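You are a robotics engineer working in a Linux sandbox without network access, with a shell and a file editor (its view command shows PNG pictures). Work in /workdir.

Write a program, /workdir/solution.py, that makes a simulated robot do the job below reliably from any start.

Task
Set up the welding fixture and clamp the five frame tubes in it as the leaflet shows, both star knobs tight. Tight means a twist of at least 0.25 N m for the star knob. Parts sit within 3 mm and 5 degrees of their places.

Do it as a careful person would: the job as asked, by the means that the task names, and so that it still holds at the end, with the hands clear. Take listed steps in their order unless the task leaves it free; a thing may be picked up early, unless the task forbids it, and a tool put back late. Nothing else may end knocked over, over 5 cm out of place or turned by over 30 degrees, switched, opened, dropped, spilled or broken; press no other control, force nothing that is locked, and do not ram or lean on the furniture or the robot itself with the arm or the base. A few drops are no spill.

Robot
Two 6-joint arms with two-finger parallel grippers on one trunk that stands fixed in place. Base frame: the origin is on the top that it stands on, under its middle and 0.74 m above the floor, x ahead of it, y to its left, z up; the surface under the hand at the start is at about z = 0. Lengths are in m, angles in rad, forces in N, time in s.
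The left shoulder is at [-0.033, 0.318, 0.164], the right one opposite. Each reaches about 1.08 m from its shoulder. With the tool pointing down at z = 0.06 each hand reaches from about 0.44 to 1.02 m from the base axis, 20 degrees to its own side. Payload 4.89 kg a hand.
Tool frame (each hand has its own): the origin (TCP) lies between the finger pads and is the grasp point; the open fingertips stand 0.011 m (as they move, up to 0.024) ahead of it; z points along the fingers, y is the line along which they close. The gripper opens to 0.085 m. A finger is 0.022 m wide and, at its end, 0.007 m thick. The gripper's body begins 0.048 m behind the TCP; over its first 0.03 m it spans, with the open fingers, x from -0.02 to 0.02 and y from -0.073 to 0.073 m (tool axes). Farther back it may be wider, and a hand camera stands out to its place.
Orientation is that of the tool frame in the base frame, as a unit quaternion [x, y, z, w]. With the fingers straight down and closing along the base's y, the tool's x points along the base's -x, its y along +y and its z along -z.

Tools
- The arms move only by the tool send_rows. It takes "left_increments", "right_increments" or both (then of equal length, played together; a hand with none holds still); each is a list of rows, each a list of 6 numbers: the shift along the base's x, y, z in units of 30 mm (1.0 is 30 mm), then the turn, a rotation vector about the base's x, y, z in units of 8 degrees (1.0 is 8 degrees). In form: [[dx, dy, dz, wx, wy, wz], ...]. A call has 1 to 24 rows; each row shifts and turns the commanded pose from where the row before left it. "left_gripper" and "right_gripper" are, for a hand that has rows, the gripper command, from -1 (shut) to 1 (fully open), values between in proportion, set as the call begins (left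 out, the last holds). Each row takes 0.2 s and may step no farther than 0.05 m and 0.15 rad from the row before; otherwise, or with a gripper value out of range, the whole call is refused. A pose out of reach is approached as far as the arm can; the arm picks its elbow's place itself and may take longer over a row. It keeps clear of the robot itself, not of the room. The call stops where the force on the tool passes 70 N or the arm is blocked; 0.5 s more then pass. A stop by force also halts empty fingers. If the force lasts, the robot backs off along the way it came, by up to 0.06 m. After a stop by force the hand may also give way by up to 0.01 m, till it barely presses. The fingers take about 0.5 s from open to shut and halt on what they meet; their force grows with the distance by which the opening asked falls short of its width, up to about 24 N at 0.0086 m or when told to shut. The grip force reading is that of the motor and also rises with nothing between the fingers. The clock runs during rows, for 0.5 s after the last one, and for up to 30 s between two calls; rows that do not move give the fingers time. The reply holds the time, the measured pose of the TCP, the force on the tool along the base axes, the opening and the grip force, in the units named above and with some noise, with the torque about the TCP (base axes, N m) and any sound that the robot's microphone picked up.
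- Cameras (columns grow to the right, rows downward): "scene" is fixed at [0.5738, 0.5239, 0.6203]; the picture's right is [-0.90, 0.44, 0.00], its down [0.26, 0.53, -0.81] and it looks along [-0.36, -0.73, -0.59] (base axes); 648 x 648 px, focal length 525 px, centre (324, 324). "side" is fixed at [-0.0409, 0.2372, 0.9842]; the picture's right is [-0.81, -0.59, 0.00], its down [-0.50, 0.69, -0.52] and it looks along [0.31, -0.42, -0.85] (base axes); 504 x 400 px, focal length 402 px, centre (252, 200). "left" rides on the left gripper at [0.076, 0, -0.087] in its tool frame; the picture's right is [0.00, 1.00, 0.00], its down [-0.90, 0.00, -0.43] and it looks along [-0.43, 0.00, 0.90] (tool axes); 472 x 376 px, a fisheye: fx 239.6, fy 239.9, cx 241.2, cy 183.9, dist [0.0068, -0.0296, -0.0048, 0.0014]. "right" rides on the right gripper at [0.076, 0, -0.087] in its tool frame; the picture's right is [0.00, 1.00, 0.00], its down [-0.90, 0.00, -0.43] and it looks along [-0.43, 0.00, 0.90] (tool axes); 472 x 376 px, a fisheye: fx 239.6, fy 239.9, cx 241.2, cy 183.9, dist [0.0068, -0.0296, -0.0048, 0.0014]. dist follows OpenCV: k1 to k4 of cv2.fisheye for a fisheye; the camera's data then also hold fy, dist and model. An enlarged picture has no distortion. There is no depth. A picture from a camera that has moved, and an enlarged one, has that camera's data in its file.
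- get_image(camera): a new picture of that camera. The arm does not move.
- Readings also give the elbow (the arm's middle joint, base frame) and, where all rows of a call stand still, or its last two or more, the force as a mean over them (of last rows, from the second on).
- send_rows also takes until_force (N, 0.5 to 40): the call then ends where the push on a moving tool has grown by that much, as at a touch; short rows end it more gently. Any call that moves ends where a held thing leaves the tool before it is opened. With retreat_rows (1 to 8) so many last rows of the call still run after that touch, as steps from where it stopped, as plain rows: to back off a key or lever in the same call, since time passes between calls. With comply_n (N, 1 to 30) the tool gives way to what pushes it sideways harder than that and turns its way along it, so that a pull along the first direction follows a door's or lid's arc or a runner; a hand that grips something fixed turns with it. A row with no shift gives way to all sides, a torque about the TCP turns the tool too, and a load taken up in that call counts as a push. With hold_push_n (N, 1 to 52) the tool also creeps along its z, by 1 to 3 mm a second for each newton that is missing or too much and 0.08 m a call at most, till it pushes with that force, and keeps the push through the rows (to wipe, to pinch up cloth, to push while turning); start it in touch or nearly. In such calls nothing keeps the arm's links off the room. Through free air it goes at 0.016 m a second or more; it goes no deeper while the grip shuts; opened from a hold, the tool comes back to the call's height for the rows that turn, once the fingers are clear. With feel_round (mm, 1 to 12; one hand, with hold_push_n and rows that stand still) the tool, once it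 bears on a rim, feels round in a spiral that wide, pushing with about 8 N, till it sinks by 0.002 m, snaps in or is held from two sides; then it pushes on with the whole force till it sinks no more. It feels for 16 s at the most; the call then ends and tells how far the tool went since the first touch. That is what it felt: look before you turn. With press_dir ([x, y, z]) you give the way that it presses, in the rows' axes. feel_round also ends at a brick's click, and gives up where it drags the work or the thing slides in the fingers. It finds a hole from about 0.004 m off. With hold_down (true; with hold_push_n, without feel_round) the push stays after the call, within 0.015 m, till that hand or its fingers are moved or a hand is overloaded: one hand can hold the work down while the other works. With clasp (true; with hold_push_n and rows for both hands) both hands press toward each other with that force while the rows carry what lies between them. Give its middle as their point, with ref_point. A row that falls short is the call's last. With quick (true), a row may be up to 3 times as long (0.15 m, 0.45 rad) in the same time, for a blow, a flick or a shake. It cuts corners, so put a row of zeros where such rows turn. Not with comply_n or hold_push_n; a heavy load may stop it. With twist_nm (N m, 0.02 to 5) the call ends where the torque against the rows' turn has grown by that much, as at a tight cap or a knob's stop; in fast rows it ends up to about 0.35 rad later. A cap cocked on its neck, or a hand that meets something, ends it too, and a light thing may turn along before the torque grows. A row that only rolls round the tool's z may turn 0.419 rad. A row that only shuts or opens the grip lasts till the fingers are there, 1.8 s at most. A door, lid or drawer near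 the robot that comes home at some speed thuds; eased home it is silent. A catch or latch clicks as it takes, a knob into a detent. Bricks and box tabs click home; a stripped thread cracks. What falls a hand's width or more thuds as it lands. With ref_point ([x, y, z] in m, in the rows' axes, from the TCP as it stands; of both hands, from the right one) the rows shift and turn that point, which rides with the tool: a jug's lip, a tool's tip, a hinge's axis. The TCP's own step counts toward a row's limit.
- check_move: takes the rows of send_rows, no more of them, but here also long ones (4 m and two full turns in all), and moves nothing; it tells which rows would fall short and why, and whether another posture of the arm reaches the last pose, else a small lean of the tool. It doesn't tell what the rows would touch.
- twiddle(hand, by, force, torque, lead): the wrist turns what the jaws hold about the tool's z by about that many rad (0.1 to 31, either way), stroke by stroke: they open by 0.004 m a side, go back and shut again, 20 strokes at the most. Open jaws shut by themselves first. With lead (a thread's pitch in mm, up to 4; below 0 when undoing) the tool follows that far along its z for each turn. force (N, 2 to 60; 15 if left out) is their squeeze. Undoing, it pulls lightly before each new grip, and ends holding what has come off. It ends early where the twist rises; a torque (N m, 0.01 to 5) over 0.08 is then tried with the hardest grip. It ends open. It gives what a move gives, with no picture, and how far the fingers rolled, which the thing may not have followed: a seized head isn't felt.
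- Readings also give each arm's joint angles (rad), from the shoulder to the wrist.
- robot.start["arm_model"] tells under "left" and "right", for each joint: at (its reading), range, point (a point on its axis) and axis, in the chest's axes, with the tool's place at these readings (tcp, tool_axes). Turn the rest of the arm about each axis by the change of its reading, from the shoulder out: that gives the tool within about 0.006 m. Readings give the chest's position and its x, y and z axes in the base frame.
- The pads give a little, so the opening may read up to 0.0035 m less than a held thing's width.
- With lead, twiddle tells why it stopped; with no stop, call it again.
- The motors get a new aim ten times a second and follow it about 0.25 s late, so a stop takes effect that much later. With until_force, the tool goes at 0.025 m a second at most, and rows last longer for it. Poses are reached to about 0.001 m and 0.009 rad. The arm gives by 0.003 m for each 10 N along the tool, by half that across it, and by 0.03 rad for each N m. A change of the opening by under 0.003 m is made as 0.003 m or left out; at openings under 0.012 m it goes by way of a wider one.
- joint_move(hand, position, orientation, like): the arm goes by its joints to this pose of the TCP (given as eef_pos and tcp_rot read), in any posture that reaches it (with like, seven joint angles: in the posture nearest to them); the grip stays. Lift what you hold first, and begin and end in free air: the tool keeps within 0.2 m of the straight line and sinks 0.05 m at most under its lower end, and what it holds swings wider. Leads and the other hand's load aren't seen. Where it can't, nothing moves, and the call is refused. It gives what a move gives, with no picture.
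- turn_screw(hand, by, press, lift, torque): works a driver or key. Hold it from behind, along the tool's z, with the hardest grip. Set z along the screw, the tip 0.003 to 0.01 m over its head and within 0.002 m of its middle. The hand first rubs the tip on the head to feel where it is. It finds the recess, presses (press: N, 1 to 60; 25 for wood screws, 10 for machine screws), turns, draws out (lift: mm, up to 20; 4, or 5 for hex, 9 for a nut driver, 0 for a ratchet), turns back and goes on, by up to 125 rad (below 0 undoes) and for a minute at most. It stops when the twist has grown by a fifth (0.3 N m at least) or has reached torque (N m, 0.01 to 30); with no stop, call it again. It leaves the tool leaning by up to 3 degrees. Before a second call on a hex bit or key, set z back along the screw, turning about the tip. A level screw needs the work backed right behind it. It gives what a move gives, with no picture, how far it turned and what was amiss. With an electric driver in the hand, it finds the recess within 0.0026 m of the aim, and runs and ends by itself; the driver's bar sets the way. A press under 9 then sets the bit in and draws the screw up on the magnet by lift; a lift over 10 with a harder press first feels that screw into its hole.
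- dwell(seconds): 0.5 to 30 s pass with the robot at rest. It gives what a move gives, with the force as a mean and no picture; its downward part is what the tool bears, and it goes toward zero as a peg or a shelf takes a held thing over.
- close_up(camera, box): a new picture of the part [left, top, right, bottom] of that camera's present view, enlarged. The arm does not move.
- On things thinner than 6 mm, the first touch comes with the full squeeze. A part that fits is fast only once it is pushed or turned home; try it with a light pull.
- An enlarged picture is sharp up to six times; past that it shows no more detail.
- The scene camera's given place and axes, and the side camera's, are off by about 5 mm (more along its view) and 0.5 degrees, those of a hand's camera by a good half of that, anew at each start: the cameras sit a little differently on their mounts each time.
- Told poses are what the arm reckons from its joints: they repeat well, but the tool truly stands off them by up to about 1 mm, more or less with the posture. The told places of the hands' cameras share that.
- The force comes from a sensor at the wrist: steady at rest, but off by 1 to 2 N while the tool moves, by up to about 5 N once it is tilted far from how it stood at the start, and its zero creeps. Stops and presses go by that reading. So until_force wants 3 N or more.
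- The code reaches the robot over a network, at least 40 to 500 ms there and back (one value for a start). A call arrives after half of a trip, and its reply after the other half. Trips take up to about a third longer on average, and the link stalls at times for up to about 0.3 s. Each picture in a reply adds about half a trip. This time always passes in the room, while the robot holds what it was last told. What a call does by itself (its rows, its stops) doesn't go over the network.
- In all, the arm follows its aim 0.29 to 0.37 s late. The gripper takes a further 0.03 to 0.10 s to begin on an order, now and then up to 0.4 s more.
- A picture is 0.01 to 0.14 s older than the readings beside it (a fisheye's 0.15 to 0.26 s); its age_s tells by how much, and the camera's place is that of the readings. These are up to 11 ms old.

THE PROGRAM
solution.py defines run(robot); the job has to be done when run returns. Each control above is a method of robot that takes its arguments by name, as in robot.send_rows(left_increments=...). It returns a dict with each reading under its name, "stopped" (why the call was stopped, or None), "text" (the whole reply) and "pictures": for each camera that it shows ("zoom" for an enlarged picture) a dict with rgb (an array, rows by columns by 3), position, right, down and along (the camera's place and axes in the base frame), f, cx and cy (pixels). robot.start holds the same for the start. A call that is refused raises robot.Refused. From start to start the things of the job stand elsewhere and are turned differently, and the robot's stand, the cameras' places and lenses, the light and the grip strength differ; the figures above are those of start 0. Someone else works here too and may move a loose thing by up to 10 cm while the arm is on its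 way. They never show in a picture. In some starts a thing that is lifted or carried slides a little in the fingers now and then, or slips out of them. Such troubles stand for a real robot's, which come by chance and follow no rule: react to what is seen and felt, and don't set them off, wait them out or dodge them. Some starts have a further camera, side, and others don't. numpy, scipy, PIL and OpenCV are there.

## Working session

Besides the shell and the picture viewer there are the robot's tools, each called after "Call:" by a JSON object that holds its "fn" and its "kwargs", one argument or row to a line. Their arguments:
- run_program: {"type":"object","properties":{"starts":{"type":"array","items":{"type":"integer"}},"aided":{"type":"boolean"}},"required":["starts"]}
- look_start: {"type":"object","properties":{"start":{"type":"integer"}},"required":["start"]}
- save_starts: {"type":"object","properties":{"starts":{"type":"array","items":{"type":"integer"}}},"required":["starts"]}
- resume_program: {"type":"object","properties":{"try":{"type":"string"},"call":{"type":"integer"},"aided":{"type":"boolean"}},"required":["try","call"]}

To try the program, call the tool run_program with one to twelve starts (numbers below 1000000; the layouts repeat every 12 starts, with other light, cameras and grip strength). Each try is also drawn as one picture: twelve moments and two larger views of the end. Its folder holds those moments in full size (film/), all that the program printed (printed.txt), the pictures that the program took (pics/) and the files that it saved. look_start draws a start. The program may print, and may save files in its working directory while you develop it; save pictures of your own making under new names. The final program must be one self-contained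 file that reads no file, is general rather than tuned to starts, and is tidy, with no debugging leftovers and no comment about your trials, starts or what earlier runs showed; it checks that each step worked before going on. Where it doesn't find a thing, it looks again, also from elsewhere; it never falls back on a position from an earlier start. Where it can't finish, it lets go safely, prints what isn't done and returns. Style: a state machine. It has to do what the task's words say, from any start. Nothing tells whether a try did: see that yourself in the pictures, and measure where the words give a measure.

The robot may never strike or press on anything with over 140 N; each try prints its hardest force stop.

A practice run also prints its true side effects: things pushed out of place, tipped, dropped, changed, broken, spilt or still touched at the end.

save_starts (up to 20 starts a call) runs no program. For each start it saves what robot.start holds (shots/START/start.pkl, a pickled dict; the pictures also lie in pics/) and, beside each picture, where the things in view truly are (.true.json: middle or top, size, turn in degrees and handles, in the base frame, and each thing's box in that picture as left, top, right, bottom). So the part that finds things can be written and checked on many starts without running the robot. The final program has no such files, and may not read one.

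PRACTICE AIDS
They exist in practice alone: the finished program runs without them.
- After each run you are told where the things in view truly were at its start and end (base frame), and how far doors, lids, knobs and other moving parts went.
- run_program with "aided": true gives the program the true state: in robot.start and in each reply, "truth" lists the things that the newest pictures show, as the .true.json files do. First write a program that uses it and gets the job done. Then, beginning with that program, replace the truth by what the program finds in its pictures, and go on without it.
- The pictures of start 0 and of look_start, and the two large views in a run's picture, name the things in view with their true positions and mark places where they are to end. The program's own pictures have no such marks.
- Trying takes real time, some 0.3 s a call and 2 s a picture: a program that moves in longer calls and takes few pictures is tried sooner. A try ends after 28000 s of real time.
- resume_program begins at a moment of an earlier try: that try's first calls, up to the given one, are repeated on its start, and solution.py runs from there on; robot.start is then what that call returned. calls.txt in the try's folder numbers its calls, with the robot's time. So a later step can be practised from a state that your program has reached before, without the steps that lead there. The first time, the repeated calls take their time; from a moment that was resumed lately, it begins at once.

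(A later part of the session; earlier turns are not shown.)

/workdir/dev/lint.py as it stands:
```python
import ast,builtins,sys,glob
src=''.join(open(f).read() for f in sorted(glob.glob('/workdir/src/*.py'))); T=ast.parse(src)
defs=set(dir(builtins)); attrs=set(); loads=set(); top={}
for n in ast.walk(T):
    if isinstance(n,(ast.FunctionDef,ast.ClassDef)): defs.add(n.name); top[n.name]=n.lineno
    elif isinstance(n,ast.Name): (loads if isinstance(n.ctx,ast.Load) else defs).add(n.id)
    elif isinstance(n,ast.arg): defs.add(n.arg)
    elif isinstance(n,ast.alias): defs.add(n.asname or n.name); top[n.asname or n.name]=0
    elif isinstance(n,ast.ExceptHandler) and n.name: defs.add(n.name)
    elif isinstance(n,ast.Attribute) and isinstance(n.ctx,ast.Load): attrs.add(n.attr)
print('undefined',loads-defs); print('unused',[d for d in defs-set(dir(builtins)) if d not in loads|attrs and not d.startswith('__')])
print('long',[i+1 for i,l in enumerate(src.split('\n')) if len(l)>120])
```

Call:
{"fn": "run_program", "kwargs": {
  "starts": [112,113,114,115,116,117,118,119,120,121,122,123]
}}

```text
start 112: the program ran to its end; ended at 1661 s after 687 calls; force stops 0; side effects: none; picture: runs/031_start112/film.png
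truly, at the start (base frame, m): corner block middle [0.259, -0.079, 0.021], turned -77.0 degrees; corner block middle [0.377, -0.26, 0.022], turned -90.0 degrees; corner block middle [0.482, -0.155, 0.022], turned -90.0 degrees; corner block middle [0.627, -0.16, 0.019], turned 106.0 degrees; stop pin middle [0.364, -0.061, 0.026], turned -138.0 degrees; stop pin middle [0.104, -0.077, 0.026], turned 34.0 degrees; stop pin middle [0.45, -0.031, 0.026], turned 72.0 degrees; stop pin middle [0.056, -0.212, 0.026], turned -88.0 degrees; long tube middle [0.219, -0.374, 0.013], turned -95.0 degrees; long tube middle [0.231, -0.722, 0.013], turned -90.0 degrees; short tube middle [0.058, -0.779, 0.013], turned -88.0 degrees; short tube middle [0.106, -0.578, 0.013], turned -135.0 degrees; short tube middle [0.38, -0.858, 0.013], turned -82.0 degrees; clamp bar middle [0.455, -0.905, 0.005], turned -86.0 degrees; thick washer middle [0.315, -1.093, 0.004], turned 112.0 degrees; clamp bar middle [0.627, -0.937, 0.005], turned -49.0 degrees
truly, at the end (base frame, m): corner block middle [0.33, -0.69, 0.044], turned -180.0 degrees; corner block middle [0.48, -0.39, 0.044], turned 0.0 degrees; corner block middle [0.48, -0.69, 0.044], turned -90.0 degrees; corner block middle [0.33, -0.39, 0.044], turned 90.0 degrees; stop pin middle [0.405, -0.515, 0.052], turned 134.0 degrees; stop pin middle [0.405, -0.415, 0.052], turned -31.0 degrees; stop pin middle [0.405, -0.565, 0.052], turned -3.0 degrees; stop pin middle [0.406, -0.665, 0.052], turned 99.0 degrees; long tube middle [0.33, -0.54, 0.053], turned 90.0 degrees; long tube middle [0.481, -0.54, 0.053], turned -90.0 degrees; short tube middle [0.406, -0.389, 0.053], turned 0.0 degrees; short tube middle [0.406, -0.539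, 0.053], turned 0.0 degrees; short tube middle [0.404, -0.69, 0.053], turned 0.0 degrees; clamp bar middle [0.406, -0.614, 0.07], turned 0.0 degrees; thick washer middle [0.406, -0.614, 0.079], turned 150.0 degrees; clamp bar middle [0.406, -0.464, 0.07], turned 0.0 degrees
The long tube has slid in the fingers.
inspect: the stop pin does not show as it did
The fixture is set up and both knobs are tight.

start 113: the program ran to its end; ended at 1911 s after 745 calls; force stops 0; side effects: none; picture: runs/031_start113/film.png
truly, at the start (base frame, m): corner block middle [0.617, 0.251, 0.019], turned -126.0 degrees; corner block middle [0.377, 0.14, 0.022], turned -90.0 degrees; corner block middle [0.482, 0.245, 0.022], turned -90.0 degrees; corner block middle [0.623, 0.143, 0.019], turned 168.0 degrees; stop pin middle [0.464, 0.072, 0.026], turned -40.0 degrees; stop pin middle [0.172, 0.036, 0.026], turned 84.0 degrees; stop pin middle [0.112, -0.119, 0.026], turned -140.0 degrees; stop pin middle [0.402, 0.27, 0.03], turned 101.0 degrees; long tube middle [0.227, 0.059, 0.013], turned -90.0 degrees; long tube middle [0.24, -0.309, 0.013], turned -91.0 degrees; short tube middle [0.307, -0.476, 0.013], turned -98.0 degrees; short tube middle [0.106, -0.291, 0.013], turned 109.0 degrees; short tube middle [0.211, -0.663, 0.013], turned -4.0 degrees; clamp bar middle [0.44, -0.421, 0.005], turned -13.0 degrees; thick washer middle [0.173, -0.498, 0.004], turned -35.0 degrees; clamp bar middle [0.622, -0.535, 0.005], turned 153.0 degrees
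truly, at the end (base frame, m): corner block middle [0.33, -0.29, 0.044], turned -180.0 degrees; corner block middle [0.33, 0.01, 0.044], turned 90.0 degrees; corner block middle [0.48, 0.01, 0.044], turned 0.0 degrees; corner block middle [0.48, -0.29, 0.044], turned -90.0 degrees; stop pin middle [0.405, -0.015, 0.052], turned -58.0 degrees; stop pin middle [0.405, -0.115, 0.052], turned 51.0 degrees; stop pin middle [0.405, -0.265, 0.052], turned -123.0 degrees; stop pin middle [0.405, -0.165, 0.052], turned 78.0 degrees; long tube middle [0.329, -0.139, 0.053], turned -90.0 degrees; long tube middle [0.481, -0.141, 0.053], turned -90.0 degrees; short tube middle [0.406, 0.011, 0.053], turned 0.0 degrees; short tube middle [0.404, -0.14, 0.053], turned 0.0 degrees; short tube middle [0.406, -0.291, 0.053], turned 0.0 degrees; clamp bar middle [0.405, -0.214, 0.07], turned 0.0 degrees; thick washer middle [0.405, -0.215, 0.079], turned -101.0 degrees; clamp bar middle [0.406, -0.064, 0.07], turned 180.0 degrees
inspect: the corner block does not show as it did
The short tube has slid in the fingers.
No star knob is known.
The fixture is set up and both knobs are tight.

start 114: the program ran to its end; ended at 1930 s after 767 calls; force stops 0; side effects: none; picture: runs/031_start114/film.png
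truly, at the start (base frame, m): corner block middle [0.377, -0.055, 0.022], turned -90.0 degrees; corner block middle [0.068, -0.159, 0.019], turned -46.0 degrees; corner block middle [0.56, -0.015, 0.019], turned 118.0 degrees; corner block middle [0.482, -0.16, 0.022], turned -90.0 degrees; stop pin middle [0.342, 0.039, 0.026], turned -118.0 degrees; stop pin middle [0.186, -0.031, 0.026], turned 105.0 degrees; stop pin middle [0.6, -0.149, 0.026], turned 3.0 degrees; stop pin middle [0.141, -0.293, 0.026], turned 169.0 degrees; long tube middle [0.231, -0.258, 0.013], turned -90.0 degrees; long tube middle [0.084, -0.64, 0.013], turned -112.0 degrees; short tube middle [0.215, -0.505, 0.013], turned 74.0 degrees; short tube middle [0.327, -0.854, 0.013], turned 10.0 degrees; short tube middle [0.511, -0.783, 0.013], turned 88.0 degrees; clamp bar middle [0.451, -0.734, 0.005], turned -97.0 degrees; thick washer middle [0.235, -0.641, 0.004], turned 7.0 degrees; clamp bar middle [0.621, -0.849, 0.005], turned 101.0 degrees
truly, at the end (base frame, m): corner block middle [0.48, -0.59, 0.044], turned -90.0 degrees; corner block middle [0.33, -0.59, 0.044], turned 180.0 degrees; corner block middle [0.33, -0.29, 0.044], turned 90.0 degrees; corner block middle [0.48, -0.29, 0.044], turned 0.0 degrees; stop pin middle [0.405, -0.565, 0.052], turned 173.0 degrees; stop pin middle [0.405, -0.465, 0.052], turned 53.0 degrees; stop pin middle [0.405, -0.415, 0.052], turned -19.0 degrees; stop pin middle [0.405, -0.315, 0.052], turned -178.0 degrees; long tube middle [0.481, -0.441, 0.053], turned -90.0 degrees; long tube middle [0.329, -0.439, 0.053], turned -90.0 degrees; short tube middle [0.406, -0.44, 0.053], turned -180.0 degrees; short tube middle [0.406, -0.289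, 0.053], turned 0.0 degrees; short tube middle [0.406, -0.591, 0.053], turned 180.0 degrees; clamp bar middle [0.405, -0.516, 0.07], turned 0.0 degrees; thick washer middle [0.405, -0.515, 0.079], turned 43.0 degrees; clamp bar middle [0.404, -0.365, 0.07], turned -180.0 degrees
seat: the corner block stopped 10 mm above its place
seat: the corner block stopped 9 mm above its place
seat: the corner block stopped 5 mm above its place
lift: the long tube is not in the fingers
inspect: the stop pin does not show as it did
The fixture is set up and both knobs are tight.

start 115: the program ran to its end; ended at 1577 s after 668 calls; force stops 0; side effects: none; picture: runs/031_start115/film.png
truly, at the start (base frame, m): corner block middle [0.377, -0.155, 0.022], turned -90.0 degrees; corner block middle [0.59, -0.206, 0.019], turned -109.0 degrees; corner block middle [0.506, -0.06, 0.019], turned -139.0 degrees; corner block middle [0.482, -0.26, 0.022], turned -90.0 degrees; stop pin middle [0.176, -0.127, 0.026], turned 173.0 degrees; stop pin middle [0.344, -0.322, 0.026], turned -16.0 degrees; stop pin middle [0.173, -0.568, 0.026], turned 136.0 degrees; stop pin middle [0.155, -0.496, 0.026], turned 161.0 degrees; long tube middle [0.224, -0.315, 0.013], turned -89.0 degrees; long tube middle [0.135, -0.799, 0.013], turned 9.0 degrees; short tube middle [0.476, -1.057, 0.013], turned 13.0 degrees; short tube middle [0.376, -0.813, 0.013], turned -37.0 degrees; short tube middle [0.335, -0.967, 0.013], turned 171.0 degrees; clamp bar middle [0.46, -0.88, 0.005], turned -90.0 degrees; thick washer middle [0.222, -0.874, 0.004], turned 66.0 degrees; clamp bar middle [0.593, -0.915, 0.005], turned -71.0 degrees
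truly, at the end (base frame, m): corner block middle [0.33, -0.69, 0.044], turned -180.0 degrees; corner block middle [0.33, -0.39, 0.044], turned 90.0 degrees; corner block middle [0.48, -0.69, 0.044], turned -90.0 degrees; corner block middle [0.48, -0.39, 0.044], turned 0.0 degrees; stop pin middle [0.405, -0.515, 0.052], turned 92.0 degrees; stop pin middle [0.405, -0.415, 0.052], turned -5.0 degrees; stop pin middle [0.405, -0.565, 0.052], turned -110.0 degrees; stop pin middle [0.405, -0.665, 0.052], turned -76.0 degrees; long tube middle [0.33, -0.539, 0.053], turned 90.0 degrees; long tube middle [0.481, -0.539, 0.053], turned 90.0 degrees; short tube middle [0.404, -0.54, 0.053], turned 0.0 degrees; short tube middle [0.406, -0.69, 0.053], turned 0.0 degrees; short tube middle [0.406, -0.389, 0.053], turned 0.0 degrees; clamp bar middle [0.405, -0.616, 0.07], turned 0.0 degrees; thick washer middle [0.405, -0.615, 0.079], turned 78.0 degrees; clamp bar middle [0.405, -0.465, 0.07], turned 0.0 degrees
carry: the right arm did not get where it was sent (stopped in row 6 (right hand): the held thing left the tool; the commanded pose is now the measured one)
The fixture is set up and both knobs are tight.

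start 116: the program ran to its end; ended at 1544 s after 679 calls; force stops 0; side effects: none; picture: runs/031_start116/film.png
truly, at the start (base frame, m): corner block middle [0.377, -0.055, 0.022], turned -90.0 degrees; corner block middle [0.377, -0.16, 0.022], turned -90.0 degrees; corner block middle [0.594, -0.159, 0.019], turned -131.0 degrees; corner block middle [0.482, -0.16, 0.022], turned -90.0 degrees; stop pin middle [0.143, -0.049, 0.026], turned -5.0 degrees; stop pin middle [0.488, -0.227, 0.026], turned -83.0 degrees; stop pin middle [0.326, 0.04, 0.026], turned 112.0 degrees; stop pin middle [0.579, 0.006, 0.012], turned -86.0 degrees; long tube middle [0.233, -0.234, 0.013], turned -88.0 degrees; long tube middle [0.234, -0.609, 0.013], turned -89.0 degrees; short tube middle [0.353, -0.748, 0.013], turned -72.0 degrees; short tube middle [0.141, -0.576, 0.013], turned 41.0 degrees; short tube middle [0.138, -0.761, 0.013], turned 0.0 degrees; clamp bar middle [0.515, -0.774, 0.005], turned -79.0 degrees; thick washer middle [0.072, -0.662, 0.004], turned -151.0 degrees; clamp bar middle [0.639, -0.798, 0.005], turned 69.0 degrees
truly, at the end (base frame, m): corner block middle [0.48, -0.29, 0.044], turned 0.0 degrees; corner block middle [0.48, -0.59, 0.044], turned -90.0 degrees; corner block middle [0.33, -0.29, 0.044], turned 90.0 degrees; corner block middle [0.33, -0.59, 0.044], turned -180.0 degrees; stop pin middle [0.405, -0.415, 0.052], turned -67.0 degrees; stop pin middle [0.405, -0.315, 0.052], turned -109.0 degrees; stop pin middle [0.405, -0.465, 0.052], turned 38.0 degrees; stop pin middle [0.405, -0.565, 0.052], turned 156.0 degrees; long tube middle [0.481, -0.44, 0.053], turned -90.0 degrees; long tube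 middle [0.329, -0.441, 0.053], turned -90.0 degrees; short tube middle [0.404, -0.591, 0.053], turned 0.0 degrees; short tube middle [0.404, -0.44, 0.053], turned -180.0 degrees; short tube middle [0.406, -0.289, 0.053], turned 180.0 degrees; clamp bar middle [0.404, -0.516, 0.07], turned 0.0 degrees; thick washer middle [0.405, -0.516, 0.079], turned 179.0 degrees; clamp bar middle [0.404, -0.365, 0.07], turned -180.0 degrees
The fixture is set up and both knobs are tight.

start 117: the program ran to its end; ended at 1864 s after 925 calls; force stops 0; side effects: none; picture: runs/031_start117/film.png
truly, at the start (base frame, m): corner block middle [0.582, -0.163, 0.019], turned -144.0 degrees; corner block middle [0.377, -0.26, 0.022], turned -90.0 degrees; corner block middle [0.482, -0.155, 0.022], turned -90.0 degrees; corner block middle [0.087, -0.259, 0.019], turned -142.0 degrees; stop pin middle [0.182, -0.235, 0.026], turned -114.0 degrees; stop pin middle [0.548, -0.259, 0.026], turned -56.0 degrees; stop pin middle [0.221, -0.071, 0.026], turned 149.0 degrees; stop pin middle [0.177, -0.467, 0.026], turned -130.0 degrees; long tube middle [0.24, -0.359, 0.013], turned -87.0 degrees; long tube middle [0.107, -0.711, 0.013], turned -66.0 degrees; short tube middle [0.251, -0.757, 0.013], turned -53.0 degrees; short tube middle [0.341, -0.845, 0.013], turned -95.0 degrees; short tube middle [0.389, -0.892, 0.013], turned -92.0 degrees; clamp bar middle [0.48, -1.018, 0.005], turned -65.0 degrees; thick washer middle [0.238, -0.985, 0.004], turned 35.0 degrees; clamp bar middle [0.634, -0.921, 0.005], turned 88.0 degrees
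truly, at the end (base frame, m): corner block middle [0.33, -0.69, 0.044], turned -180.0 degrees; corner block middle [0.48, -0.39, 0.044], turned 0.0 degrees; corner block middle [0.48, -0.69, 0.044], turned -90.0 degrees; corner block middle [0.33, -0.39, 0.044], turned 90.0 degrees; stop pin middle [0.405, -0.415, 0.052], turned 177.0 degrees; stop pin middle [0.406, -0.515, 0.052], turned -80.0 degrees; stop pin middle [0.405, -0.565, 0.052], turned 74.0 degrees; stop pin middle [0.405, -0.665, 0.052], turned -56.0 degrees; long tube middle [0.33, -0.539, 0.053], turned 90.0 degrees; long tube middle [0.481, -0.54, 0.053], turned 90.0 degrees; short tube middle [0.404, -0.54, 0.053], turned 0.0 degrees; short tube middle [0.406, -0.389, 0.053], turned 0.0 degrees; short tube middle [0.406, -0.69, 0.053], turned 0.0 degrees; clamp bar middle [0.405, -0.616, 0.07], turned 0.0 degrees; thick washer middle [0.652, -1.236, 0.014], turned 121.0 degrees; clamp bar middle [0.406, -0.465, 0.07], turned 0.0 degrees
inspect: the stop pin does not show as it did
inspect: the stop pin does not show as it did
carry: the right arm did not get where it was sent (stopped in row 5 (right hand): the held thing left the tool; the commanded pose is now the measured one)
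carry: the right arm did not get where it was sent (stopped in row 6 (right hand): the held thing left the tool; the commanded pose is now the measured one)
carry: the right arm did not get where it was sent (stopped in row 7 (right hand): the held thing left the tool; the commanded pose is now the measured one)
The thick washer has slid in the fingers.
No thick washer is known.
No thick washer is known.
No thick washer is known.
No thick washer is known.
No thick washer is known.
Not done: step 8, thick washer 1 of 2; step 9, star knob 1 of 2; step 9, star knob 2 of 2

start 118: the program ran to its end; ended at 1942 s after 760 calls; force stops 0; side effects: none; picture: runs/031_start118/film.png
truly, at the start (base frame, m): corner block middle [0.107, -0.078, 0.019], turned 47.0 degrees; corner block middle [0.377, -0.16, 0.022], turned -90.0 degrees; corner block middle [0.67, -0.145, 0.019], turned 75.0 degrees; corner block middle [0.662, -0.018, 0.019], turned -179.0 degrees; stop pin middle [0.232, -0.046, 0.026], turned 39.0 degrees; stop pin middle [0.186, 0.006, 0.026], turned -58.0 degrees; stop pin middle [0.18, -0.307, 0.026], turned -26.0 degrees; stop pin middle [0.178, -0.507, 0.026], turned -174.0 degrees; long tube middle [0.231, -0.258, 0.013], turned -90.0 degrees; long tube middle [0.231, -0.622, 0.013], turned -90.0 degrees; short tube middle [0.145, -0.634, 0.013], turned 50.0 degrees; short tube middle [0.301, -0.748, 0.013], turned 78.0 degrees; short tube middle [0.16, -0.93, 0.013], turned -169.0 degrees; clamp bar middle [0.458, -0.78, 0.005], turned 91.0 degrees; thick washer middle [0.391, -0.8, 0.004], turned 85.0 degrees; clamp bar middle [0.582, -0.809, 0.005], turned 42.0 degrees
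truly, at the end (base frame, m): corner block middle [0.48, -0.59, 0.044], turned -90.0 degrees; corner block middle [0.48, -0.29, 0.044], turned 0.0 degrees; corner block middle [0.33, -0.59, 0.044], turned -180.0 degrees; corner block middle [0.33, -0.29, 0.044], turned 90.0 degrees; stop pin middle [0.405, -0.415, 0.052], turned -37.0 degrees; stop pin middle [0.405, -0.465, 0.052], turned -159.0 degrees; stop pin middle [0.405, -0.315, 0.052], turned 25.0 degrees; stop pin middle [0.405, -0.565, 0.052], turned 126.0 degrees; long tube middle [0.33, -0.441, 0.053], turned -90.0 degrees; long tube middle [0.481, -0.44, 0.053], turned -90.0 degrees; short tube middle [0.406, -0.441, 0.053], turned -180.0 degrees; short tube middle [0.404, -0.59, 0.053], turned -180.0 degrees; short tube middle [0.406, -0.289, 0.053], turned 0.0 degrees; clamp bar middle [0.405, -0.516, 0.07], turned -180.0 degrees; thick washer middle [0.405, -0.516, 0.079], turned 92.0 degrees; clamp bar middle [0.406, -0.365, 0.07], turned 0.0 degrees
lift: the long tube hangs out of balance
inspect: the stop pin does not show as it did
No star knob is known.
The fixture is set up and both knobs are tight.

start 119: the program ran to its end; ended at 2031 s after 840 calls; force stops 0; side effects: none; picture: runs/031_start119/film.png
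truly, at the start (base frame, m): corner block middle [0.571, 0.236, 0.019], turned 90.0 degrees; corner block middle [0.377, 0.24, 0.022], turned -90.0 degrees; corner block middle [0.523, 0.4, 0.022], turned 165.0 degrees; corner block middle [0.482, 0.24, 0.022], turned -90.0 degrees; stop pin middle [0.172, 0.174, 0.026], turned -101.0 degrees; stop pin middle [0.225, 0.422, 0.026], turned -160.0 degrees; stop pin middle [0.167, -0.086, 0.026], turned 137.0 degrees; stop pin middle [0.312, 0.441, 0.026], turned -149.0 degrees; long tube middle [0.235, 0.163, 0.013], turned -86.0 degrees; long tube middle [0.231, -0.222, 0.013], turned -90.0 degrees; short tube middle [0.277, -0.299, 0.013], turned -79.0 degrees; short tube middle [0.108, -0.177, 0.013], turned 104.0 degrees; short tube middle [0.55, -0.288, 0.013], turned -10.0 degrees; clamp bar middle [0.444, -0.394, 0.005], turned -95.0 degrees; thick washer middle [0.148, -0.304, 0.004], turned 137.0 degrees; clamp bar middle [0.6, -0.412, 0.005], turned -45.0 degrees
truly, at the end (base frame, m): corner block middle [0.48, -0.19, 0.044], turned -90.0 degrees; corner block middle [0.48, 0.11, 0.044], turned 0.0 degrees; corner block middle [0.33, -0.19, 0.044], turned 180.0 degrees; corner block middle [0.33, 0.11, 0.044], turned 90.0 degrees; stop pin middle [0.405, -0.065, 0.052], turned -123.0 degrees; stop pin middle [0.405, -0.165, 0.052], turned 179.0 degrees; stop pin middle [0.405, -0.015, 0.052], turned -172.0 degrees; stop pin middle [0.405, 0.085, 0.052], turned 110.0 degrees; long tube middle [0.329, -0.039, 0.053], turned -90.0 degrees; long tube middle [0.481, -0.039, 0.052], turned -90.0 degrees; short tube middle [0.406, -0.191, 0.053], turned 0.0 degrees; short tube middle [0.406, 0.111,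 0.053], turned 180.0 degrees; short tube middle [0.406, -0.039, 0.053], turned 0.0 degrees; clamp bar middle [0.405, 0.035, 0.07], turned 0.0 degrees; thick washer middle [0.405, -0.116, 0.079], turned 156.0 degrees; clamp bar middle [0.405, -0.114, 0.07], turned 0.0 degrees
inspect: the corner block does not show as it did
carry: the right arm did not get where it was sent (stopped in row 7 (right hand): the held thing left the tool; the commanded pose is now the measured one)
lift: the corner block is not in the fingers
The stop pin has slid in the fingers.
lift: the short tube is not in the fingers
lift: the thick washer is not in the fingers
The fixture is set up and both knobs are tight.

start 120: the program ran to its end; ended at 1532 s after 658 calls; force stops 0; side effects: none; picture: runs/031_start120/film.png
truly, at the start (base frame, m): corner block middle [0.377, 0.045, 0.022], turned -90.0 degrees; corner block middle [0.377, -0.06, 0.022], turned -90.0 degrees; corner block middle [0.638, -0.007, 0.019], turned 79.0 degrees; corner block middle [0.482, -0.06, 0.022], turned -90.0 degrees; stop pin middle [0.123, 0.025, 0.026], turned 50.0 degrees; stop pin middle [0.598, 0.095, 0.026], turned 173.0 degrees; stop pin middle [0.573, -0.061, 0.026], turned 86.0 degrees; stop pin middle [0.24, -0.19, 0.026], turned 90.0 degrees; long tube middle [0.126, -0.205, 0.013], turned -66.0 degrees; long tube middle [0.219, -0.544, 0.013], turned -83.0 degrees; short tube middle [0.312, -0.601, 0.013], turned 55.0 degrees; short tube middle [0.315, -0.865, 0.013], turned -72.0 degrees; short tube middle [0.393, -0.652, 0.013], turned -95.0 degrees; clamp bar middle [0.468, -0.649, 0.005], turned -90.0 degrees; thick washer middle [0.213, -0.759,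 0.004], turned 160.0 degrees; clamp bar middle [0.597, -0.668, 0.005], turned -162.0 degrees
truly, at the end (base frame, m): corner block middle [0.48, -0.49, 0.044], turned -90.0 degrees; corner block middle [0.33, -0.19, 0.044], turned 90.0 degrees; corner block middle [0.33, -0.49, 0.044], turned -180.0 degrees; corner block middle [0.48, -0.19, 0.044], turned 0.0 degrees; stop pin middle [0.405, -0.365, 0.052], turned -29.0 degrees; stop pin middle [0.405, -0.215, 0.052], turned 166.0 degrees; stop pin middle [0.405, -0.315, 0.052], turned 60.0 degrees; stop pin middle [0.405, -0.465, 0.052], turned 90.0 degrees; long tube middle [0.329, -0.339, 0.053], turned -90.0 degrees; long tube middle [0.481, -0.339, 0.053], turned -90.0 degrees; short tube middle [0.404, -0.339, 0.053], turned -180.0 degrees; short tube middle [0.404, -0.189, 0.053], turned 0.0 degrees; short tube middle [0.404, -0.49, 0.053], turned 0.0 degrees; clamp bar middle [0.405, -0.414, 0.07], turned 0.0 degrees; thick washer middle [0.406, -0.414, 0.079], turned -144.0 degrees; clamp bar middle [0.405, -0.264, 0.07], turned 180.0 degrees
inspect: the stop pin does not show as it did
The fixture is set up and both knobs are tight.

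start 121: the program ran to its end; ended at 1745 s after 730 calls; force stops 0; side effects: none; picture: runs/031_start121/film.png
truly, at the start (base frame, m): corner block middle [0.162, -0.253, 0.019], turned -8.0 degrees; corner block middle [0.377, -0.16, 0.022], turned -90.0 degrees; corner block middle [0.659, -0.134, 0.019], turned 98.0 degrees; corner block middle [0.482, -0.16, 0.022], turned -90.0 degrees; stop pin middle [0.547, -0.028, 0.026], turned 36.0 degrees; stop pin middle [0.515, 0.026, 0.012], turned -29.0 degrees; stop pin middle [0.447, 0.093, 0.012], turned -157.0 degrees; stop pin middle [0.119, -0.086, 0.026], turned 171.0 degrees; long tube middle [0.227, -0.273, 0.013], turned -89.0 degrees; long tube middle [0.235, -0.643, 0.013], turned -85.0 degrees; short tube middle [0.145, -0.827, 0.013], turned -83.0 degrees; short tube middle [0.167, -0.547, 0.013], turned 97.0 degrees; short tube middle [0.349, -0.875, 0.013], turned -26.0 degrees; clamp bar middle [0.455, -0.772, 0.005], turned -90.0 degrees; thick washer middle [0.227, -0.852, 0.004], turned -156.0 degrees; clamp bar middle [0.563, -0.741, 0.005], turned -59.0 degrees
truly, at the end (base frame, m): corner block middle [0.33, -0.29, 0.044], turned 90.0 degrees; corner block middle [0.48, -0.59, 0.044], turned -90.0 degrees; corner block middle [0.33, -0.59, 0.044], turned -180.0 degrees; corner block middle [0.48, -0.29, 0.044], turned 0.0 degrees; stop pin middle [0.405, -0.415, 0.052], turned -14.0 degrees; stop pin middle [0.405, -0.315, 0.052], turned -163.0 degrees; stop pin middle [0.405, -0.565, 0.052], turned -27.0 degrees; stop pin middle [0.405, -0.465, 0.052], turned 111.0 degrees; long tube middle [0.329, -0.439, 0.053], turned 90.0 degrees; long tube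 middle [0.481, -0.44, 0.053], turned -90.0 degrees; short tube middle [0.406, -0.289, 0.053], turned 0.0 degrees; short tube middle [0.404, -0.44, 0.053], turned -180.0 degrees; short tube middle [0.406, -0.59, 0.053], turned 0.0 degrees; clamp bar middle [0.406, -0.364, 0.07], turned 0.0 degrees; thick washer middle [0.405, -0.514, 0.079], turned -89.0 degrees; clamp bar middle [0.405, -0.515, 0.07], turned 0.0 degrees
grasp: the fingers shut to 0 mm on the short tube
inspect: the stop pin does not show as it did
The stop pin has slid in the fingers.
The fixture is set up and both knobs are tight.

start 122: the program ran to its end; ended at 1773 s after 705 calls; force stops 0; side effects: none; picture: runs/031_start122/film.png
truly, at the start (base frame, m): corner block middle [0.105, 0.072, 0.019], turned 61.0 degrees; corner block middle [0.377, 0.19, 0.022], turned -90.0 degrees; corner block middle [0.606, 0.222, 0.019], turned 179.0 degrees; corner block middle [0.482, 0.19, 0.022], turned -90.0 degrees; stop pin middle [0.546, 0.308, 0.026], turned -165.0 degrees; stop pin middle [0.409, 0.403, 0.012], turned -3.0 degrees; stop pin middle [0.173, -0.05, 0.026], turned 58.0 degrees; stop pin middle [0.102, 0.21, 0.026], turned 62.0 degrees; long tube middle [0.231, 0.092, 0.013], turned -90.0 degrees; long tube middle [0.23, -0.262, 0.013], turned -93.0 degrees; short tube middle [0.135, -0.235, 0.013], turned 95.0 degrees; short tube middle [0.303, -0.42, 0.013], turned -102.0 degrees; short tube middle [0.4, -0.403, 0.013], turned -92.0 degrees; clamp bar middle [0.48, -0.617, 0.005], turned 1.0 degrees; thick washer middle [0.222, -0.546, 0.004], turned -104.0 degrees; clamp bar middle [0.595, -0.464, 0.005], turned 32.0 degrees
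truly, at the end (base frame, m): corner block middle [0.48, -0.24, 0.044], turned -90.0 degrees; corner block middle [0.48, 0.06, 0.044], turned 0.0 degrees; corner block middle [0.33, -0.24, 0.044], turned -180.0 degrees; corner block middle [0.33, 0.06, 0.044], turned 90.0 degrees; stop pin middle [0.405, -0.115, 0.052], turned 165.0 degrees; stop pin middle [0.405, -0.215, 0.052], turned 116.0 degrees; stop pin middle [0.405, -0.065, 0.052], turned 87.0 degrees; stop pin middle [0.405, 0.035, 0.052], turned 36.0 degrees; long tube middle [0.481, -0.091, 0.053], turned -90.0 degrees; long tube middle [0.329, -0.091, 0.053], turned -90.0 degrees; short tube middle [0.406, -0.241, 0.053], turned 180.0 degrees; short tube middle [0.404, 0.061, 0.053], turned 0.0 degrees; short tube middle [0.404, -0.09, 0.053], turned 180.0 degrees; clamp bar middle [0.405, -0.164, 0.07], turned 0.0 degrees; thick washer middle [0.405, -0.165, 0.079], turned -140.0 degrees; clamp bar middle [0.404, -0.014, 0.07], turned 0.0 degrees
inspect: the corner block does not show as it did
The fixture is set up and both knobs are tight.

start 123: the program ran to its end; ended at 1744 s after 695 calls; force stops 0; side effects: none; picture: runs/031_start123/film.png
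truly, at the start (base frame, m): corner block middle [0.377, 0.345, 0.022], turned -90.0 degrees; corner block middle [0.377, 0.24, 0.022], turned -90.0 degrees; corner block middle [0.558, 0.35, 0.02], turned 103.0 degrees; corner block middle [0.482, 0.24, 0.022], turned -90.0 degrees; stop pin middle [0.159, 0.115, 0.026], turned -102.0 degrees; stop pin middle [0.1, 0.195, 0.026], turned -49.0 degrees; stop pin middle [0.14, 0.252, 0.026], turned 74.0 degrees; stop pin middle [0.371, 0.421, 0.026], turned -128.0 degrees; long tube middle [0.226, 0.13, 0.013], turned -93.0 degrees; long tube middle [0.232, -0.214, 0.013], turned -96.0 degrees; short tube middle [0.211, -0.46, 0.013], turned -116.0 degrees; short tube middle [0.404, -0.349, 0.013], turned -98.0 degrees; short tube middle [0.406, -0.551, 0.013], turned 8.0 degrees; clamp bar middle [0.466, -0.398, 0.005], turned -90.0 degrees; thick washer middle [0.106, -0.148, 0.004], turned -152.0 degrees; clamp bar middle [0.583, -0.398, 0.005], turned -74.0 degrees
truly, at the end (base frame, m): corner block middle [0.48, -0.19, 0.044], turned -90.0 degrees; corner block middle [0.48, 0.11, 0.044], turned 0.0 degrees; corner block middle [0.33, -0.19, 0.044], turned -180.0 degrees; corner block middle [0.33, 0.11, 0.044], turned 90.0 degrees; stop pin middle [0.405, -0.015, 0.052], turned -133.0 degrees; stop pin middle [0.405, 0.085, 0.052], turned -56.0 degrees; stop pin middle [0.405, -0.065, 0.052], turned 13.0 degrees; stop pin middle [0.405, -0.165, 0.052], turned 165.0 degrees; long tube middle [0.329, -0.04, 0.053], turned -90.0 degrees; long tube middle [0.481, -0.041, 0.053], turned -90.0 degrees; short tube middle [0.406, -0.04, 0.053], turned 0.0 degrees; short tube middle [0.404, 0.111, 0.053],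 turned 0.0 degrees; short tube middle [0.404, -0.191, 0.053], turned 0.0 degrees; clamp bar middle [0.406, -0.114, 0.07], turned -180.0 degrees; thick washer middle [0.406, -0.114, 0.079], turned 169.0 degrees; clamp bar middle [0.406, 0.035, 0.07], turned 0.0 degrees
The fixture is set up and both knobs are tight.
```

View /workdir/runs/031_start117/film.png

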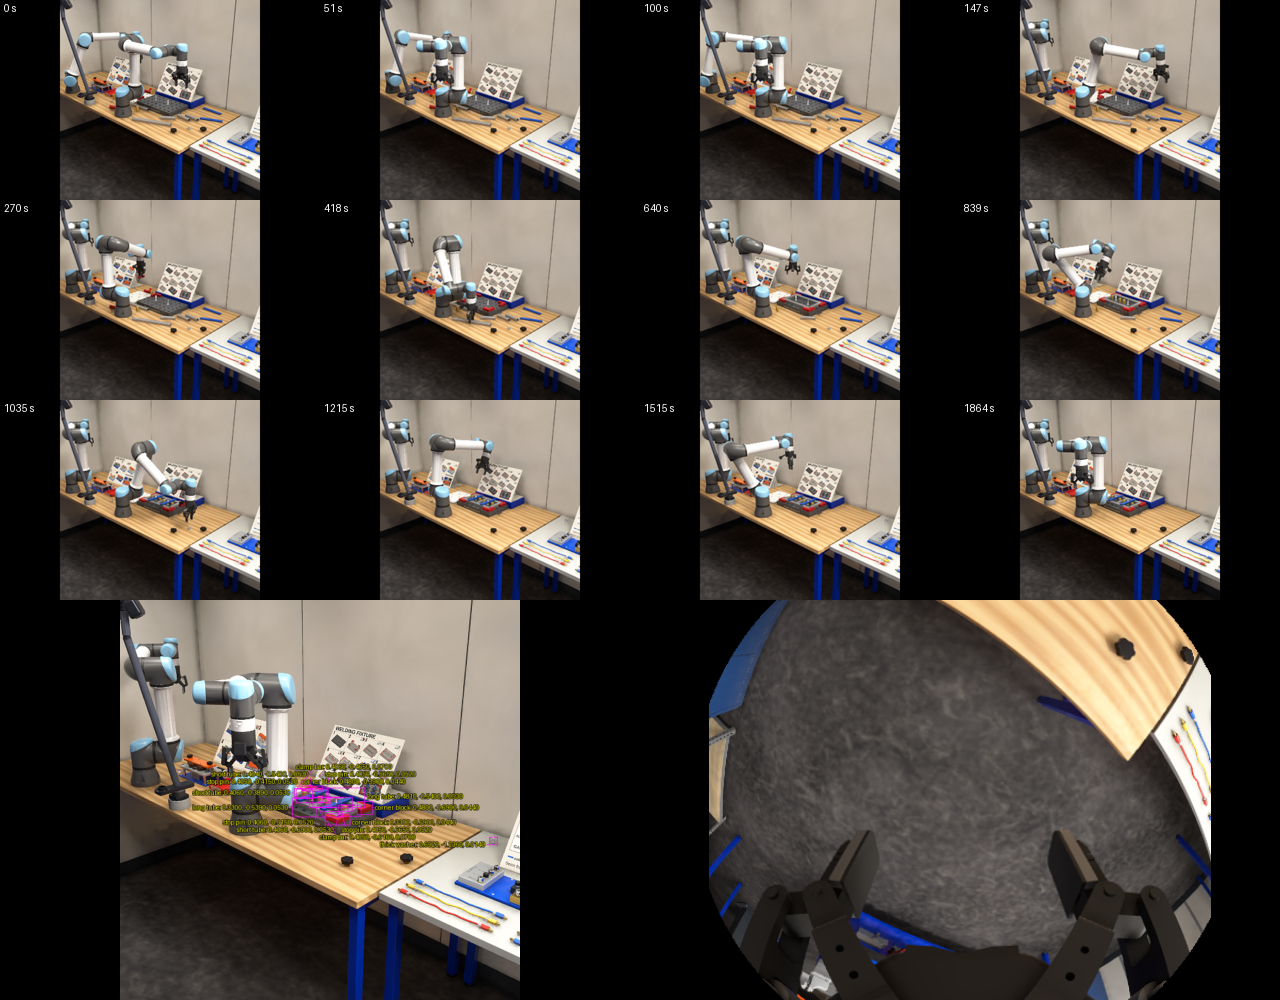

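```bash
cd /workdir; ls runs/031_start117 runs/031_start117/film; ls runs/031_start117/pics | wc -l; head -5 runs/031_start117/calls.txt | cut -c1-300; grep -n "left the tool" runs/031_start117/calls.txt | cut -c1-400
```

```text
runs/031_start117:
calls.txt
film
film.png
pics
printed.txt
solution.py

runs/031_start117/film:
00_0s.png
01_51s.png
02_100s.png
03_147s.png
04_270s.png
05_418s.png
06_640s.png
07_839s.png
08_1035s.png
09_1215s.png
10_1515s.png
11_1864s.png
422
1 5.0 s send_rows
2 9.3 s send_rows
3 10.3 s send_rows
4 10.4 s close_up
5 13.2 s send_rows
```

```bash
cd /workdir; ls; cmp solution.py dev/plain_v2.py && echo same; wc solution.py; ls src dev; python dev/lint.py; ls -d */ | head -50
```

```text
build.sh
dev
pics
runs
shots
solution.py
src
start0
v
same
  2645  15720 127697 solution.py
dev:
base0.py
base1.py
brief.py
cal1.py
cal3r.npy
cam.py
dragger.py
dropper.py
edit.py
exp1.py
exp_drag.py
fails_36.pkl
fails_42.pkl
hub_poses.pkl
k68.pkl
knobshape.py
lib.py
lint.py
meas.py
mont.py
opt.py
opt2.py
opt3.py
opt4.py
parts0.pkl
parts11.pkl
parts2.pkl
parts3.pkl
parts5.pkl
plain_v1.py
plain_v2.py
probe_run.py
showfits.py
showlog.py
src_029
src_before_hub
stop_early.py
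survey_run.py
sv.py
t_101.py
t_68.py
t_cal.py
t_cal2.py
t_cal3.py
t_cal4.py
t_drop.py
t_fails.py
t_find.py
t_held.py
t_hub.py
t_knob.py
t_mirror.py
t_mover.py
t_plan.py
t_pocket.py
t_prop.py
t_rack.py
t_seq.py
t_sur.py
t_trim.py
t_tug.py
t_ver.py
t_ver2.py
t_why.py
test_kin.py
trace.py

src:
10_head.py
20_things.py
30_arm.py
40_sight.py
50_parts.py
60_workplace.py
70_plans.py
80_seating.py
90_job.py
undefined set()
unused ['_']
long []
dev/
pics/
runs/
shots/
src/
start0/
v/
```

```bash
cd /workdir; ls runs | tail -20; wc src/*
```

```text
028_start86
029_start87
029_start88
029_start89
029_start90
029_start91
029_start92
030_start92
031_start112
031_start113
031_start114
031_start115
031_start116
031_start117
031_start118
031_start119
031_start120
031_start121
031_start122
031_start123
   204    949   7352 src/10_head.py
   270   1837  12923 src/20_things.py
   344   2134  16693 src/30_arm.py
   297   1709  14689 src/40_sight.py
   334   2282  17772 src/50_parts.py
   155    797   7088 src/60_workplace.py
   363   2257  18234 src/70_plans.py
   150    906   7253 src/80_seating.py
   528   2849  25693 src/90_job.py
  2645  15720 127697 total
```

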